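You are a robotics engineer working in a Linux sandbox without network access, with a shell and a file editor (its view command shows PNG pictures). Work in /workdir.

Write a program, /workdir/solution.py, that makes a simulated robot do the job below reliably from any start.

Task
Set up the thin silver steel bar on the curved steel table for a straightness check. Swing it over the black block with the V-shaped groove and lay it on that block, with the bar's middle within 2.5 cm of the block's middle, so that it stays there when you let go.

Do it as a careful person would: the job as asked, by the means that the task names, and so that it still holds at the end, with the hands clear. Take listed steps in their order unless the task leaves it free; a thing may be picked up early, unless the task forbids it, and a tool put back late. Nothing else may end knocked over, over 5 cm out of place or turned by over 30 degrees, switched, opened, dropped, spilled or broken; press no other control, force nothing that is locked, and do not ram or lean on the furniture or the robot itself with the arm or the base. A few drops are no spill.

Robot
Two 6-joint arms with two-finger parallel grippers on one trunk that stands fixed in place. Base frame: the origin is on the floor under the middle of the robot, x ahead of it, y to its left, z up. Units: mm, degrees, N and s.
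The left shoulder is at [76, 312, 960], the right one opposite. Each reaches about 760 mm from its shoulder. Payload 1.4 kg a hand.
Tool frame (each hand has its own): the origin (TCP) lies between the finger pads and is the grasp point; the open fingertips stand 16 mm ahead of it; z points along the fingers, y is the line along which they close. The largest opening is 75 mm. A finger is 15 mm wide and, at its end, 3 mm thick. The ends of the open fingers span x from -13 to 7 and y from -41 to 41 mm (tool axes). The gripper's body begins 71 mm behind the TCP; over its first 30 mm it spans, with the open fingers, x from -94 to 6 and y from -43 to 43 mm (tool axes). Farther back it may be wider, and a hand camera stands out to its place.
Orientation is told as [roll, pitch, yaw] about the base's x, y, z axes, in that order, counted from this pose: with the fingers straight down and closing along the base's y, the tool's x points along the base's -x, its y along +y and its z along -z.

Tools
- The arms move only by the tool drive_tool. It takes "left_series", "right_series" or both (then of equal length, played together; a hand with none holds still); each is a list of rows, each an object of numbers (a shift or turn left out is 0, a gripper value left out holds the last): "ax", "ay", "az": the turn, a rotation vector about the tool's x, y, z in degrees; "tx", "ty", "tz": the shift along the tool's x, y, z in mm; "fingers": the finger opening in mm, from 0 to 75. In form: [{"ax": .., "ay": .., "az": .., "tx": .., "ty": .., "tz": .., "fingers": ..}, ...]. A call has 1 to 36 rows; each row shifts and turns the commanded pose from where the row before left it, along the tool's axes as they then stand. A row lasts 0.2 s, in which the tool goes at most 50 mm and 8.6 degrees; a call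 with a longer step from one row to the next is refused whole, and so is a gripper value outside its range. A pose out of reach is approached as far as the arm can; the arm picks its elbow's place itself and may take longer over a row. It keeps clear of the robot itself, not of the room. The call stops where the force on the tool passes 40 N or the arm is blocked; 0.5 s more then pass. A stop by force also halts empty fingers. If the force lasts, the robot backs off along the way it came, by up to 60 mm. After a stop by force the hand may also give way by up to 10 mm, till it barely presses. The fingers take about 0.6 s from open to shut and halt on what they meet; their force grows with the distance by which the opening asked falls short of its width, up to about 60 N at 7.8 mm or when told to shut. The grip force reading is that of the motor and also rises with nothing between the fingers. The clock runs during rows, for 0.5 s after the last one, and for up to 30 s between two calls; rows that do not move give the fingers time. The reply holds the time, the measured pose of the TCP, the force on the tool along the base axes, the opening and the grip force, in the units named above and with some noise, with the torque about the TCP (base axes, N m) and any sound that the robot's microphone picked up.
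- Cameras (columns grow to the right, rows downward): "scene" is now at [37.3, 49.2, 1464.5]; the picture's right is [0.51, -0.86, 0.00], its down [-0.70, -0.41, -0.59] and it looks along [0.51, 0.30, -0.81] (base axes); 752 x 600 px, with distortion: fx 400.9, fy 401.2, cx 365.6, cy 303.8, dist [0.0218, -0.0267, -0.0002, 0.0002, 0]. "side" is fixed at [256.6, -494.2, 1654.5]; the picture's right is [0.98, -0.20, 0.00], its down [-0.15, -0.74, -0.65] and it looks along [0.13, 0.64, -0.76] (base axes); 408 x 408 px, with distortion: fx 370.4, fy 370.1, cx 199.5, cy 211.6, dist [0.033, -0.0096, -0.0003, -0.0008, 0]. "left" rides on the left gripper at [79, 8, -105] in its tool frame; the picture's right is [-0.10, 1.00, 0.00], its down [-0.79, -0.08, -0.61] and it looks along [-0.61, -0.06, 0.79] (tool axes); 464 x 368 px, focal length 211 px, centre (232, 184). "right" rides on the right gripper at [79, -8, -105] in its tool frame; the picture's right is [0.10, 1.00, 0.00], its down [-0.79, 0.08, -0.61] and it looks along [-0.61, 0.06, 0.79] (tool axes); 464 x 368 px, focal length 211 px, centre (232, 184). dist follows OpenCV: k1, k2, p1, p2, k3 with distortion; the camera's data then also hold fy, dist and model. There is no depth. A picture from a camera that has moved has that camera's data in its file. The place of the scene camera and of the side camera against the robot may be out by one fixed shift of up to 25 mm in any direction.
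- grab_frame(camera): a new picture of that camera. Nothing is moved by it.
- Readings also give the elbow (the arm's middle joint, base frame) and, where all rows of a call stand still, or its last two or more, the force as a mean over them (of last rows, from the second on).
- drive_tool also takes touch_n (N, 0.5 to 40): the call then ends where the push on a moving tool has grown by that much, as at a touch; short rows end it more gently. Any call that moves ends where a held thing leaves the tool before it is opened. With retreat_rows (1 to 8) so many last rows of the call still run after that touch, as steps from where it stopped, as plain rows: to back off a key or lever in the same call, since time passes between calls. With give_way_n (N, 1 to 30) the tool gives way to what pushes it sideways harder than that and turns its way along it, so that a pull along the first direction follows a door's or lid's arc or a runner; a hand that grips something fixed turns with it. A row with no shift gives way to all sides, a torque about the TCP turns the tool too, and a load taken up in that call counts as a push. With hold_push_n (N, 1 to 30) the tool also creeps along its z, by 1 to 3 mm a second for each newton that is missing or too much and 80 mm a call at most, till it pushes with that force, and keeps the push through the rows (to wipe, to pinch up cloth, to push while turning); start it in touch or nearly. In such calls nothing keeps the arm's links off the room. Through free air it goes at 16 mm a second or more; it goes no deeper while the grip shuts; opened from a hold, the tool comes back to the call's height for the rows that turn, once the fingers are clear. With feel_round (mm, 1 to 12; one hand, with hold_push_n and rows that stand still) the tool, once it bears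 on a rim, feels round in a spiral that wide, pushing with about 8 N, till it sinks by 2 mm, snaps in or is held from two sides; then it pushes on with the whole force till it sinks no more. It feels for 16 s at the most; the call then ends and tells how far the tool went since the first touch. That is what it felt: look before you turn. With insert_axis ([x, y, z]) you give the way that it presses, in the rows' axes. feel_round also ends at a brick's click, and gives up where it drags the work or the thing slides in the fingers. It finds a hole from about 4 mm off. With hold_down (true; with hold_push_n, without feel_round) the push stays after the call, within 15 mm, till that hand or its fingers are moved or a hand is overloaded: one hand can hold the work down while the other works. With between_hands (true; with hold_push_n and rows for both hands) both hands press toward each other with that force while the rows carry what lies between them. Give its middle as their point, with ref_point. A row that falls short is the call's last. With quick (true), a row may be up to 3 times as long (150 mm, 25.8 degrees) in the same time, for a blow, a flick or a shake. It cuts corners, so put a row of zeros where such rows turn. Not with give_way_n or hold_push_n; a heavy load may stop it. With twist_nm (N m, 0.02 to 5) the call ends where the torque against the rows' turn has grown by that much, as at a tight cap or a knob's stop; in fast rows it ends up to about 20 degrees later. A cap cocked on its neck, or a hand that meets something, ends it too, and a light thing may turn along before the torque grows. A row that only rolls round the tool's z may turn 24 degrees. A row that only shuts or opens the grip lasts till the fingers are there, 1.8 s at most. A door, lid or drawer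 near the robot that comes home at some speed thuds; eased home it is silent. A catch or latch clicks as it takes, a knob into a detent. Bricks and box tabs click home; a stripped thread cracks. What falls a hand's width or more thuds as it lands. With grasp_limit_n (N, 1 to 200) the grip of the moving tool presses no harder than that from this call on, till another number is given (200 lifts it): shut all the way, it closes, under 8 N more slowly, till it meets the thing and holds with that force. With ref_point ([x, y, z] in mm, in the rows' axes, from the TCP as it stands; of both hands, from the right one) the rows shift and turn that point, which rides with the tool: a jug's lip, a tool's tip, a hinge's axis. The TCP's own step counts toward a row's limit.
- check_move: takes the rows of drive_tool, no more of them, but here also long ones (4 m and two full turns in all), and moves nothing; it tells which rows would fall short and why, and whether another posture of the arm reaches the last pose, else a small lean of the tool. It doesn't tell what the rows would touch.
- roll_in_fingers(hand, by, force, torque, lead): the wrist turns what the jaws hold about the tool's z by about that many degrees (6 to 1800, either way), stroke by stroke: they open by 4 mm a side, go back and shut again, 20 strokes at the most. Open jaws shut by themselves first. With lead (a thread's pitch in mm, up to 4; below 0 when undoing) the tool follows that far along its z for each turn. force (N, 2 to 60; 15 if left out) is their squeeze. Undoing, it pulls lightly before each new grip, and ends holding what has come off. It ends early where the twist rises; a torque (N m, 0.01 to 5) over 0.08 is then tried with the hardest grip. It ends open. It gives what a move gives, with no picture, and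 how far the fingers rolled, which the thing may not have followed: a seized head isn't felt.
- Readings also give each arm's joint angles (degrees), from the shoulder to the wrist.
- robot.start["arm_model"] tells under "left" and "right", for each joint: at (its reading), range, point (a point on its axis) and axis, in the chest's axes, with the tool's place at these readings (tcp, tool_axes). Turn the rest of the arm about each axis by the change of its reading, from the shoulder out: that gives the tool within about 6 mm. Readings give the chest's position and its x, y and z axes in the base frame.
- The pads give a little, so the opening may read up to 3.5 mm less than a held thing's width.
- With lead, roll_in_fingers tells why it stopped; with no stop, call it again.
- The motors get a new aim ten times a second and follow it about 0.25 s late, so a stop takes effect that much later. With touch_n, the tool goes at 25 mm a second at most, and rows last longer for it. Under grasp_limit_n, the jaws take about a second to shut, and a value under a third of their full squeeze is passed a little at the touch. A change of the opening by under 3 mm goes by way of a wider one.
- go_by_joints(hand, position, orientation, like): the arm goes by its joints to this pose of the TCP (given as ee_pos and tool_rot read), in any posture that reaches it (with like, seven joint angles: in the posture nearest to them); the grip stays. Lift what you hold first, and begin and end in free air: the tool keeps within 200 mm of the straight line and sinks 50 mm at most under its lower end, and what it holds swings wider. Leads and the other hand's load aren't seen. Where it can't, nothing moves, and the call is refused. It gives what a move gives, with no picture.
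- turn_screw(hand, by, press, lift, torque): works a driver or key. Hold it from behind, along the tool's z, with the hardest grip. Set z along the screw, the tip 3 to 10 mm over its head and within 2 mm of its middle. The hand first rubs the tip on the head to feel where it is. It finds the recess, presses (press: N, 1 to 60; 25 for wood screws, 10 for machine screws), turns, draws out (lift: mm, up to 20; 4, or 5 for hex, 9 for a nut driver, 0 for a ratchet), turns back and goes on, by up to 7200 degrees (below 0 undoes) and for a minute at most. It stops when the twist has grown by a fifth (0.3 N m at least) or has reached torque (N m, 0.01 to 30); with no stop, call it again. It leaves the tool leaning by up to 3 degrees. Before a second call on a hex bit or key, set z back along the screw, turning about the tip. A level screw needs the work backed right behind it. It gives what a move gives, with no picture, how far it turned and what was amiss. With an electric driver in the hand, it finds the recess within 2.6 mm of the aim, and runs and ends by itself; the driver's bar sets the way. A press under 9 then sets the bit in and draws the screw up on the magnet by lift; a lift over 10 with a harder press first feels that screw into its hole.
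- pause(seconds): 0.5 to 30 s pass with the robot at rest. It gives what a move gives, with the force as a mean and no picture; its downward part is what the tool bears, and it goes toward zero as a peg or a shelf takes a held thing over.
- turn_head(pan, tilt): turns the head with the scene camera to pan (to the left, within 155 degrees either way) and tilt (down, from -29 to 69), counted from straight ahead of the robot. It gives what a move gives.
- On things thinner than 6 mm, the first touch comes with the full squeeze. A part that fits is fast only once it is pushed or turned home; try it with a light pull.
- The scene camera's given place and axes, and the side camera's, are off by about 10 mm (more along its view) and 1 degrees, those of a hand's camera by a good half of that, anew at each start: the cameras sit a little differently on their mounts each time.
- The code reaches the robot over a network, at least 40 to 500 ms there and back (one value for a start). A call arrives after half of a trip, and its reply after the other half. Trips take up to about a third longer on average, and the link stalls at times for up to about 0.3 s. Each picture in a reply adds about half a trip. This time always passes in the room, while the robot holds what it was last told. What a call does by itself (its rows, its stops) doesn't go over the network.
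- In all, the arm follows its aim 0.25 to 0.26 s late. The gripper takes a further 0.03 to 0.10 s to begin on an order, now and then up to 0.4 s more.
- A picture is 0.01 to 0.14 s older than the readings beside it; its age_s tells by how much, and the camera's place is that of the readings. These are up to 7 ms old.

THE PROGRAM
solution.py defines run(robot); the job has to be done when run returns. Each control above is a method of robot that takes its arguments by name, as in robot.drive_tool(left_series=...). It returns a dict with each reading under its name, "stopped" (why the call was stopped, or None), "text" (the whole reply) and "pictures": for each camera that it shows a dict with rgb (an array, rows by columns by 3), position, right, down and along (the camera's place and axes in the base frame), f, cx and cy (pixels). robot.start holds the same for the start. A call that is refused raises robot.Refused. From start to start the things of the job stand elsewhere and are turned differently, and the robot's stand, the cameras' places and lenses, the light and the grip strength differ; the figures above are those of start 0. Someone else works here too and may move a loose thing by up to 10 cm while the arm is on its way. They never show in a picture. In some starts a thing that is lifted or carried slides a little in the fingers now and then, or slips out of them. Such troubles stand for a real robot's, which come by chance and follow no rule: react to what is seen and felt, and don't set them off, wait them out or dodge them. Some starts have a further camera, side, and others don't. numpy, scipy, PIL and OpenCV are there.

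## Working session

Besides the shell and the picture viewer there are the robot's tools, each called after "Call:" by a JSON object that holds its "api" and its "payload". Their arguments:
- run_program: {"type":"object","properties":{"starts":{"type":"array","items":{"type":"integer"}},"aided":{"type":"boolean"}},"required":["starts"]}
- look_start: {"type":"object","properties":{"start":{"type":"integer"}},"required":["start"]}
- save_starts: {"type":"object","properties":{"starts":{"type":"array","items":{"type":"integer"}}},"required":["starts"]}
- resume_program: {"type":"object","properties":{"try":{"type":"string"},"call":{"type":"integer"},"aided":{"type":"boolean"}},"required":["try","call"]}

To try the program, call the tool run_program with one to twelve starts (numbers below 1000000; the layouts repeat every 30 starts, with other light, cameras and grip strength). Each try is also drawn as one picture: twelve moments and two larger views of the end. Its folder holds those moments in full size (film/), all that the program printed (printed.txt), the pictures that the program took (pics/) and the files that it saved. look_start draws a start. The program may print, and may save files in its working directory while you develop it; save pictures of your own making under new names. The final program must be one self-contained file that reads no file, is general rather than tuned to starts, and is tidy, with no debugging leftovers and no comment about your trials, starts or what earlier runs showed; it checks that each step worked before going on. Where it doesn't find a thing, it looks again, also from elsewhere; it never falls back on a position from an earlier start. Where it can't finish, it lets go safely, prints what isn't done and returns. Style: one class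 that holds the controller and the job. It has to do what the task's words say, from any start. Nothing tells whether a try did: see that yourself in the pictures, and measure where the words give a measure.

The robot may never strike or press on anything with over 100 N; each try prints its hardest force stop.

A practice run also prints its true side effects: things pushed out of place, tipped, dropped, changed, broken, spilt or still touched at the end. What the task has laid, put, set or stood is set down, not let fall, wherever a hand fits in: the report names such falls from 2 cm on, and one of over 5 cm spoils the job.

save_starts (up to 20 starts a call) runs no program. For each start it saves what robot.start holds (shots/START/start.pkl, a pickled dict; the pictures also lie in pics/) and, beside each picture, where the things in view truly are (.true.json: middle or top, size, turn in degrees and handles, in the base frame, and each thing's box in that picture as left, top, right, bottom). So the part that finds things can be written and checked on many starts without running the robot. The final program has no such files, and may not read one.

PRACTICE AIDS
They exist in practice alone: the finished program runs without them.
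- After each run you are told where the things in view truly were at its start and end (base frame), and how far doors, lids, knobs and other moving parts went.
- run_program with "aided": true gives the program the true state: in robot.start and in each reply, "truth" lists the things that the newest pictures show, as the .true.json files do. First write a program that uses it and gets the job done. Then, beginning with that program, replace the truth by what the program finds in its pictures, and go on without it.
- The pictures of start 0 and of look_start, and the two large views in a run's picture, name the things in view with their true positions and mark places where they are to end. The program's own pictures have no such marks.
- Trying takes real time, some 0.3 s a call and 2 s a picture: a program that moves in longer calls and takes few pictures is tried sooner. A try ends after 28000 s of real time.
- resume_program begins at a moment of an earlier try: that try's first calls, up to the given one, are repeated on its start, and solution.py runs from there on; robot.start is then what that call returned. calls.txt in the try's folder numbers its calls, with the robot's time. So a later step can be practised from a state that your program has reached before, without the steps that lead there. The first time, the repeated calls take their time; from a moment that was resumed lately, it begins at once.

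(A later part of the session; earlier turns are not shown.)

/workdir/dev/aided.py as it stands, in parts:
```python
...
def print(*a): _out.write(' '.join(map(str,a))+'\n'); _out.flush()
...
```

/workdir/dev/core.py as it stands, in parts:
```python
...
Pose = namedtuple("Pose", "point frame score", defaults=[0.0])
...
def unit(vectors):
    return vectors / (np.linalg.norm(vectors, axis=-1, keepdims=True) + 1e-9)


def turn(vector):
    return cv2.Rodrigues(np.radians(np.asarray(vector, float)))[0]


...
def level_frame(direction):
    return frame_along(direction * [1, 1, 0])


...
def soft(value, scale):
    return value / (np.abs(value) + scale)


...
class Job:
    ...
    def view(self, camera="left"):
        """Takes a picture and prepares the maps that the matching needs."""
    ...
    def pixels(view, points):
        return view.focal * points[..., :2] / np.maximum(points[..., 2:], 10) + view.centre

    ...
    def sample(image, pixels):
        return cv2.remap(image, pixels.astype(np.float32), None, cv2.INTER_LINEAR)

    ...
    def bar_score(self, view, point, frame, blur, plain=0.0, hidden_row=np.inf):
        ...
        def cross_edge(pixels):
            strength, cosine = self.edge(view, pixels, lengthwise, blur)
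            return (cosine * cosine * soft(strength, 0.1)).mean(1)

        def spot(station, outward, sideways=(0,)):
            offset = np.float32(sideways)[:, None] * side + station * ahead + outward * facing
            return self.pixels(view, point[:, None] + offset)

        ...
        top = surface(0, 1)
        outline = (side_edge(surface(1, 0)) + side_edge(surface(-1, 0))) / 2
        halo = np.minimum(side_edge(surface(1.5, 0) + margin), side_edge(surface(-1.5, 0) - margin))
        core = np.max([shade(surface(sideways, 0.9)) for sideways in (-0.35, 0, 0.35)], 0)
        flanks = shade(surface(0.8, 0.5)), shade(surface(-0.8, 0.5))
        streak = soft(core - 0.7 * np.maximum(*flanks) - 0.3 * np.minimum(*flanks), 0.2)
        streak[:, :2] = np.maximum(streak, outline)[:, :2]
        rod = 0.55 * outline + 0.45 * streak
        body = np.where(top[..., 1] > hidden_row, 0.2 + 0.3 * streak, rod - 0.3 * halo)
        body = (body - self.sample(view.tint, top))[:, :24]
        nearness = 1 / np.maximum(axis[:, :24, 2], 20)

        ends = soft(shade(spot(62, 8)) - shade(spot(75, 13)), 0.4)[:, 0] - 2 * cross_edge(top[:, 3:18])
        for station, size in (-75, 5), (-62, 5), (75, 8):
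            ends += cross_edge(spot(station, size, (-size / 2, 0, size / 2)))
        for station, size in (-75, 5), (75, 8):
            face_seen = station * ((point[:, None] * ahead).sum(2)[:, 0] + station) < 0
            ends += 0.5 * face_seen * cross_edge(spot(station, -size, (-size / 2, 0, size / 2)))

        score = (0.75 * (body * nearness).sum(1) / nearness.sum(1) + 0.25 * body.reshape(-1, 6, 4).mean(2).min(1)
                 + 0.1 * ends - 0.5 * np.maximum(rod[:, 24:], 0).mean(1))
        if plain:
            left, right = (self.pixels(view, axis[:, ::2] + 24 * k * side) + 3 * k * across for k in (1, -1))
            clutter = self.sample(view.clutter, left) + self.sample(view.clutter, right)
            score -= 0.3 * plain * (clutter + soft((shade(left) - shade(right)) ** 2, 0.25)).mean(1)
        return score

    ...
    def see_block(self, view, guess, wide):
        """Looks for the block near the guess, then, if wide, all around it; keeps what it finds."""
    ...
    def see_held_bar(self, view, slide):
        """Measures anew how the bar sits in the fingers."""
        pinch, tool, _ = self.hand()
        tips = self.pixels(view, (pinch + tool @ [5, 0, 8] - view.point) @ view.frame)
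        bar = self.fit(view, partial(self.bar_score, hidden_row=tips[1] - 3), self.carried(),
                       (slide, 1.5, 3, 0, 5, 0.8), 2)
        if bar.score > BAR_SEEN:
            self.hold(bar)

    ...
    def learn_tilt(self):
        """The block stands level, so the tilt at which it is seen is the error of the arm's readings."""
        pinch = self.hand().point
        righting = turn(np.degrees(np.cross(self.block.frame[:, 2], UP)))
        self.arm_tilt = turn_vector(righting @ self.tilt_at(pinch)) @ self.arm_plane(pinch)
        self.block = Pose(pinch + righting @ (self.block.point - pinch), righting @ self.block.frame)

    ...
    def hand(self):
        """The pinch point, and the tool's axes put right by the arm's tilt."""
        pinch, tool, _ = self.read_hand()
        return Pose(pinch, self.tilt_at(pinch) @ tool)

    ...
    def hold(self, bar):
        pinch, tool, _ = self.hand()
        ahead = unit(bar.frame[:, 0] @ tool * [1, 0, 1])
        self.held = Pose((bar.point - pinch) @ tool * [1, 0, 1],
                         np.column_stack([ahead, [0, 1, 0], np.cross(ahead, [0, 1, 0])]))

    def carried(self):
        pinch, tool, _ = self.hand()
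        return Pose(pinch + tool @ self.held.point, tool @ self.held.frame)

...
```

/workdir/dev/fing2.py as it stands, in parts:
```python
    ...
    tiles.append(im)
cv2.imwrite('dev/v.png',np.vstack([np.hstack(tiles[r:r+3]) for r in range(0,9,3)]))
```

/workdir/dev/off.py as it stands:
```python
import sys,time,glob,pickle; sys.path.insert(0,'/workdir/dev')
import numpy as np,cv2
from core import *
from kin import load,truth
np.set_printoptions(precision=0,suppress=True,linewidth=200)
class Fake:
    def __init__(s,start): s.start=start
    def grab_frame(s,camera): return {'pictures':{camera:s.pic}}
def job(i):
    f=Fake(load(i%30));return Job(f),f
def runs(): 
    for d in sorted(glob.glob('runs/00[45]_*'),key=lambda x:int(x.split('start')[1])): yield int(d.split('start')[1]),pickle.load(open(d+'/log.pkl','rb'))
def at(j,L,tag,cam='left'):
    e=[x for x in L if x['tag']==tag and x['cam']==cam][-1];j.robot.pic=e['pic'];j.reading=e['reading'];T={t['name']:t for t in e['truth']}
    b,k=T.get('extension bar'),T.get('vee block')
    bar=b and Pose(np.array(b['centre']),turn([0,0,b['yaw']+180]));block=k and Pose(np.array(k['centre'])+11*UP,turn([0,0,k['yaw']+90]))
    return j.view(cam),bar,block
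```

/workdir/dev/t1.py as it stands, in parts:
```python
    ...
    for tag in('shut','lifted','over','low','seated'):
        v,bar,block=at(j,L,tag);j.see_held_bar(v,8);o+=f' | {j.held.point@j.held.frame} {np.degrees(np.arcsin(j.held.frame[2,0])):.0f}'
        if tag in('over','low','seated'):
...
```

```bash
cd /workdir && cat > dev/draw.py <<'E'
def draw_bar(j,v,im,bar,k=1,o=(0,0),col=(0,255,0)):
    p=(bar.point-v.point)@v.frame;d=bar.frame[:,0]@v.frame;n=unit(np.cross(p,d));m=np.cross(n,d)
    px=lambda q:np.int32(np.round(((j.pixels(v,np.array(q))-o+.5)*k-.5)*8))
    prof=[(-75,5.4),(42,5.4),(51,9),(75,9)]
    for s in(-1,1): cv2.polylines(im,[px([p+a*d+s*r*n for a,r in prof])],False,col,1,cv2.LINE_AA,3)
    for a,r in((-75,5.4),(-62,5.4),(75,9)): cv2.polylines(im,[px([p+a*d+r*(np.cos(t)*n+np.sin(t)*m) for t in np.linspace(0,np.pi,9)])],False,col,1,cv2.LINE_AA,3)
def draw_block(j,v,im,b,k=1,o=(0,0),col=(255,200,0)):
    prof=[(-45,-35),(-45,13),(-35,13),(-3,-5),(3,-5),(35,13),(45,13),(45,-35)]
    px=lambda q:np.int32(np.round(((j.pixels(v,(b.point+np.array(q)@b.frame.T-v.point)@v.frame)-o+.5)*k-.5)*8))
    for x in(-30,30): cv2.polylines(im,[px([(x,y,z) for y,z in prof])],True,col,1,cv2.LINE_AA,3)
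    for y in(-45,45): cv2.polylines(im,[px([(-30,y,13),(30,y,13)])],False,col,1,cv2.LINE_AA,3)
E
cat dev/draw.py >> dev/off.py
cat > dev/t2.py <<'E'
from off import *
tiles=[]
for i,L in runs():
    j,f=job(i);at(j,L,'look');v,_,block=at(j,L,'back');j.see_block(v,block,False);j.learn_tilt()
    v,bar,_=at(j,L,'shut');h=j.hand();ax=level_frame(-h.frame[:,0])
    j.hold(Pose(h.point-4*ax[:,0],ax@turn([0,-1.8,0])));h0=j.held;o=f'{i} {np.degrees(np.arcsin(j.held.frame[2,0])):.0f}'
    for tag in('shut','lifted','over','seated'):
        j.held=h0
        v,bar,block=at(j,L,tag);j.see_held_bar(v,8);o+=f' | {j.held.point@j.held.frame} {np.degrees(np.arcsin(j.held.frame[2,0])):.0f}'
        if tag in('shut','over'):
            im=cv2.resize(f.pic['rgb'][:230,185:285,::-1],None,fx=2.2,fy=2.2,interpolation=cv2.INTER_CUBIC);draw_bar(j,v,im,j.carried(),2.2,(185,0));cv2.putText(im,f'{i}',(5,495),0,.6,(0,255,255),2);tiles.append(im)
    print(o,flush=True)
cv2.imwrite('dev/v.png',np.vstack([np.hstack(tiles[r:r+9]) for r in range(0,36,9)]))
E
python dev/t2.py
```

```text
1 41 | [-3.  0. -1.] 43 | [-8.  0.  1.] 44 | [4. 0. 5.] 48 | [-4.  0.  5.] 49
2 34 | [-4.  0. -1.] 34 | [-6.  0. -0.] 35 | [-4.  0. -0.] 33 | [-6.  0.  0.] 34
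3 29 | [ 4.  0. -1.] 30 | [ 5.  0. -2.] 30 | [ 4.  0. -0.] 30 | [5. 0. 0.] 28
4 28 | [ 0.  0. -1.] 24 | [-2.  0. -2.] 27 | [-2.  0. -1.] 27 | [-2.  0. -1.] 27
5 36 | [-8.  0.  1.] 39 | [1. 0. 4.] 34 | [-1.  0. -1.] 39 | [-3.  0. -1.] 39
6 25 | [-4.  0. -2.] 24 | [-4.  0. -0.] 23 | [-4.  0. -1.] 24 | [-4.  0. -2.] 24
7 23 | [-1.  0.  3.] 18 | [-2.  0.  1.] 21 | [-4.  0. -2.] 25 | [-1.  0. -1.] 21
8 24 | [-8.  0.  1.] 26 | [-7.  0.  1.] 25 | [ 1.  0. -1.] 16 | [-10.   0.   1.] 28
9 20 | [-6.  0. -3.] 21 | [-5.  0.  1.] 16 | [-5.  0. -3.] 21 | [-5.  0. -3.] 20
10 23 | [-1.  0.  3.] 9 | [-3.  0.  2.] 12 | [-7.  0. -3.] 23 | [-5.  0.  5.] 14
11 27 | [4. 0. 2.] 20 | [1. 0. 3.] 23 | [ 1.  0. -1.] 26 | [1. 0. 2.] 23
12 26 | [-3.  0.  2.] 25 | [ 2.  0. -6.] 25 | [ 2.  0. -3.] 22 | [3. 0. 1.] 18
13 21 | [ 1.  0. -2.] 21 | [ 1.  0. -2.] 21 | [-2.  0. -0.] 23 | [ 3.  0. -4.] 20
14 24 | [-4.  0. -1.] 26 | [-2.  0. -3.] 25 | [-5.  0. -0.] 25 | [-2.  0. -3.] 25
15 23 | [3. 0. 2.] 12 | [ 0.  0. -1.] 18 | [-1.  0. -6.] 24 | [-1.  0. -3.] 22
16 22 | [-6.  0. -2.] 23 | [-3.  0. -2.] 20 | [-3.  0. -4.] 21 | [-5.  0. -4.] 23
17 24 | [-6.  0.  0.] 27 | [-3.  0.  1.] 23 | [-5.  0. -2.] 27 | [-3.  0.  2.] 21
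18 23 | [4. 0. 1.] 11 | [2. 0. 1.] 15 | [-5.  0. -2.] 23 | [-4.  0. -2.] 22
```

View /workdir/dev/v.png

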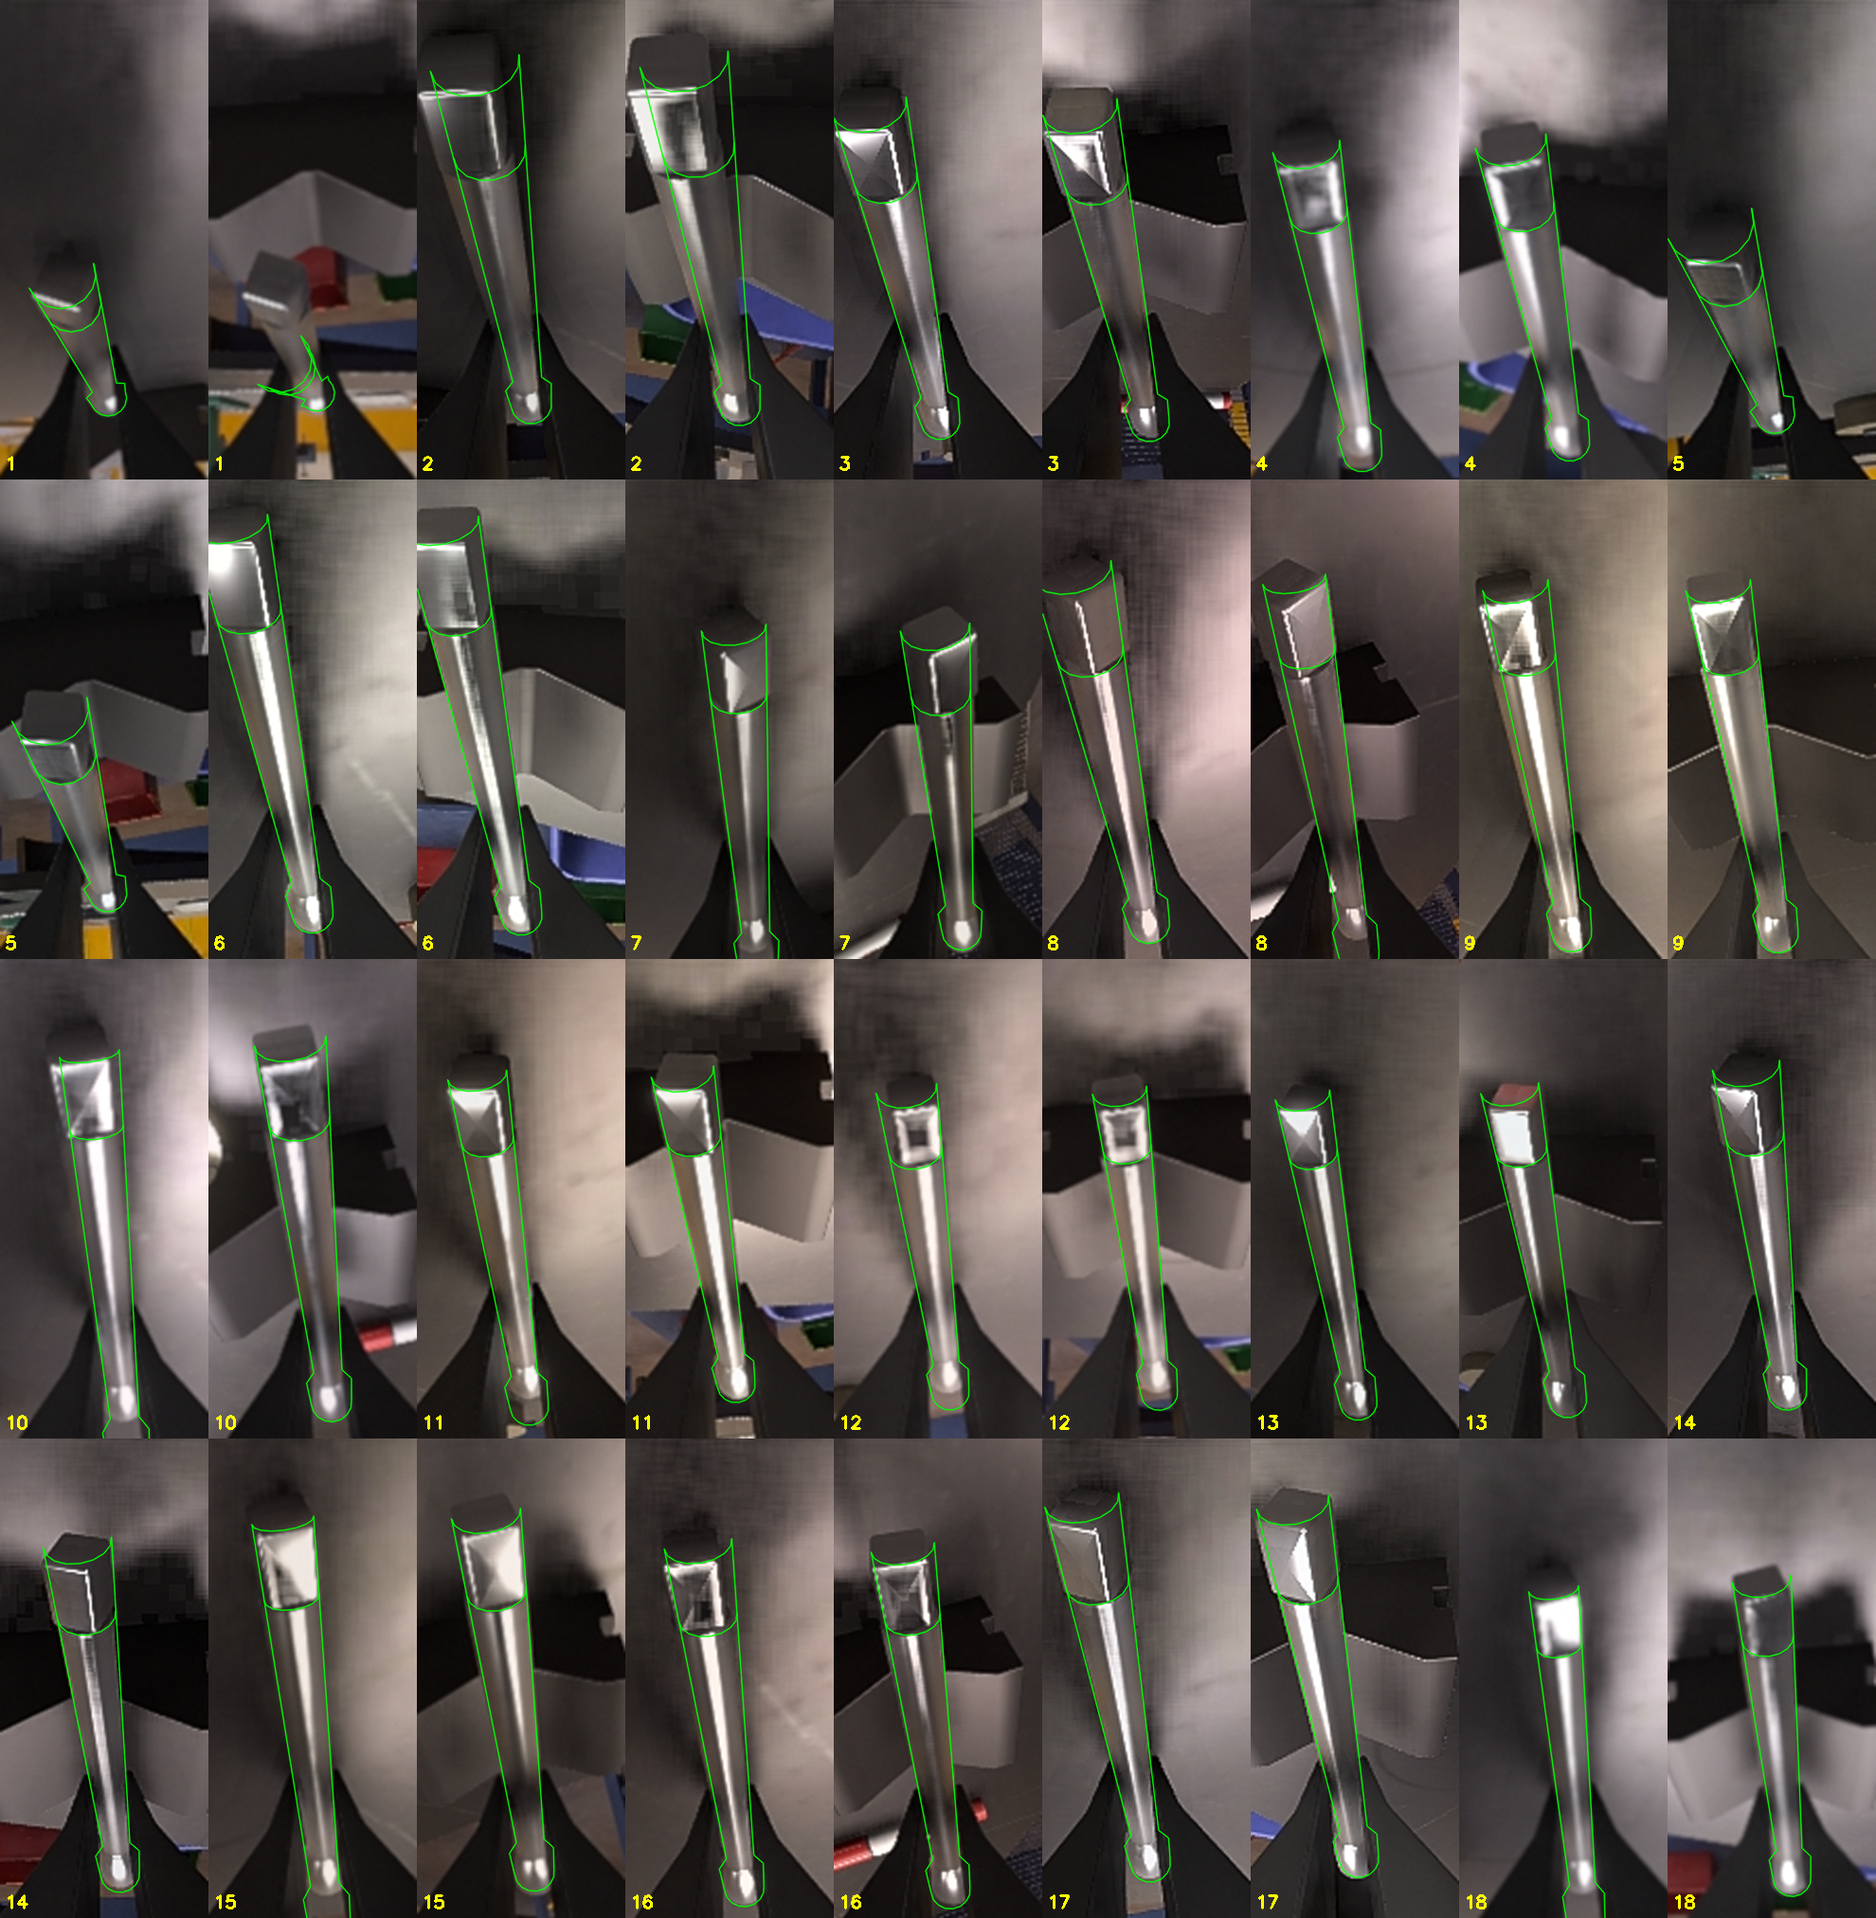

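```bash
cd /workdir && python - <<'E'
s=open('dev/core.py').read()
s=s.replace("""        body = np.where(top[..., 1] > hidden_row, 0.2 + 0.3 * streak, rod - 0.3 * halo)
        body = (body - self.sample(view.tint, top))[:, :24]
""","""        hidden = top[..., 1] > hidden_row
        body = (np.where(hidden, 0.25 + 0.15 * streak, rod - 0.3 * halo) - self.sample(view.tint, top))[:, :24]
        beyond = np.maximum(rod * ~hidden, 0)[:, 24:].mean(1)
""")
s=s.replace("- 0.5 * np.maximum(rod[:, 24:], 0).mean(1))","- 0.5 * beyond)")
s=s.replace("""        ends = soft(shade(spot(62, 8)) - shade(spot(75, 13)), 0.4)[:, 0] - 2 * cross_edge(top[:, 3:18])
""","""        glint = shade(spot(57, 8, (-2, 0, 2))).max(1) - shade(spot(75, 13, (-2, 0, 2))).max(1)
        ends = (1 + hidden[:, 23]) * soft(glint, 0.6) - 2 * cross_edge(top[:, 3:18])
""")
s=s.replace("(slide, 1.5, 3, 0, 5, 0.8), 2)","(slide, 1.2, 2, 0, 3.5, 0.7), 2)")
open('dev/core.py','w').write(s)
E
python dev/t2.py
```

```text
1 41 | [-3.  0. -1.] 43 | [-5.  0.  0.] 42 | [ 0.  0. -1.] 43 | [-15.   0.  -1.] 43
2 34 | [-4.  0. -1.] 33 | [-4.  0. -0.] 34 | [-5.  0. -0.] 34 | [-6.  0. -0.] 34
3 29 | [ 4.  0. -1.] 30 | [ 5.  0. -1.] 30 | [ 4.  0. -1.] 31 | [ 1.  0. -0.] 33
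4 28 | [-1.  0.  0.] 25 | [-3.  0. -1.] 27 | [-2.  0. -1.] 27 | [-2.  0. -1.] 27
5 36 | [-1.  0. -0.] 38 | [-3.  0. -1.] 39 | [-3.  0. -0.] 39 | [-4.  0. -1.] 40
6 25 | [-4.  0. -1.] 24 | [-4.  0. -0.] 23 | [-4.  0. -1.] 24 | [-4.  0. -2.] 24
7 23 | [-0.  0.  3.] 18 | [-4.  0. -1.] 25 | [-3.  0. -1.] 24 | [-5.  0.  1.] 25
8 24 | [-8.  0.  1.] 26 | [-8.  0.  1.] 26 | [-10.   0.   1.] 29 | [-9.  0.  2.] 27
9 20 | [-5.  0. -3.] 20 | [-6.  0. -3.] 21 | [-6.  0. -2.] 21 | [-6.  0. -2.] 21
10 23 | [-9.  0. -2.] 23 | [-8.  0. -2.] 23 | [-8.  0. -2.] 23 | [-7.  0. -3.] 23
11 27 | [-0.  0. -0.] 27 | [0. 0. 0.] 26 | [ 1.  0. -0.] 26 | [-0.  0.  0.] 27
12 26 | [-5.  0. -1.] 28 | [ 1.  0. -4.] 26 | [ 2.  0. -2.] 23 | [-6.  0. -1.] 29
13 21 | [-3.  0.  0.] 22 | [ 1.  0. -2.] 21 | [-2.  0. -0.] 23 | [-2.  0. -1.] 22
14 24 | [-4.  0. -2.] 25 | [-2.  0. -3.] 25 | [-2.  0. -1.] 23 | [-6.  0.  1.] 26
15 23 | [-2.  0. -3.] 23 | [ 0.  0. -1.] 18 | [-2.  0. -4.] 23 | [-3.  0. -3.] 24
16 22 | [-6.  0. -2.] 23 | [-4.  0. -1.] 20 | [-5.  0. -2.] 22 | [-4.  0. -3.] 22
17 24 | [-6.  0. -0.] 27 | [-4.  0. -2.] 27 | [-6.  0. -0.] 26 | [-7.  0.  0.] 27
18 23 | [-5.  0. -2.] 24 | [-6.  0. -1.] 24 | [-5.  0. -2.] 23 | [-10.   0.   1.] 26
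```

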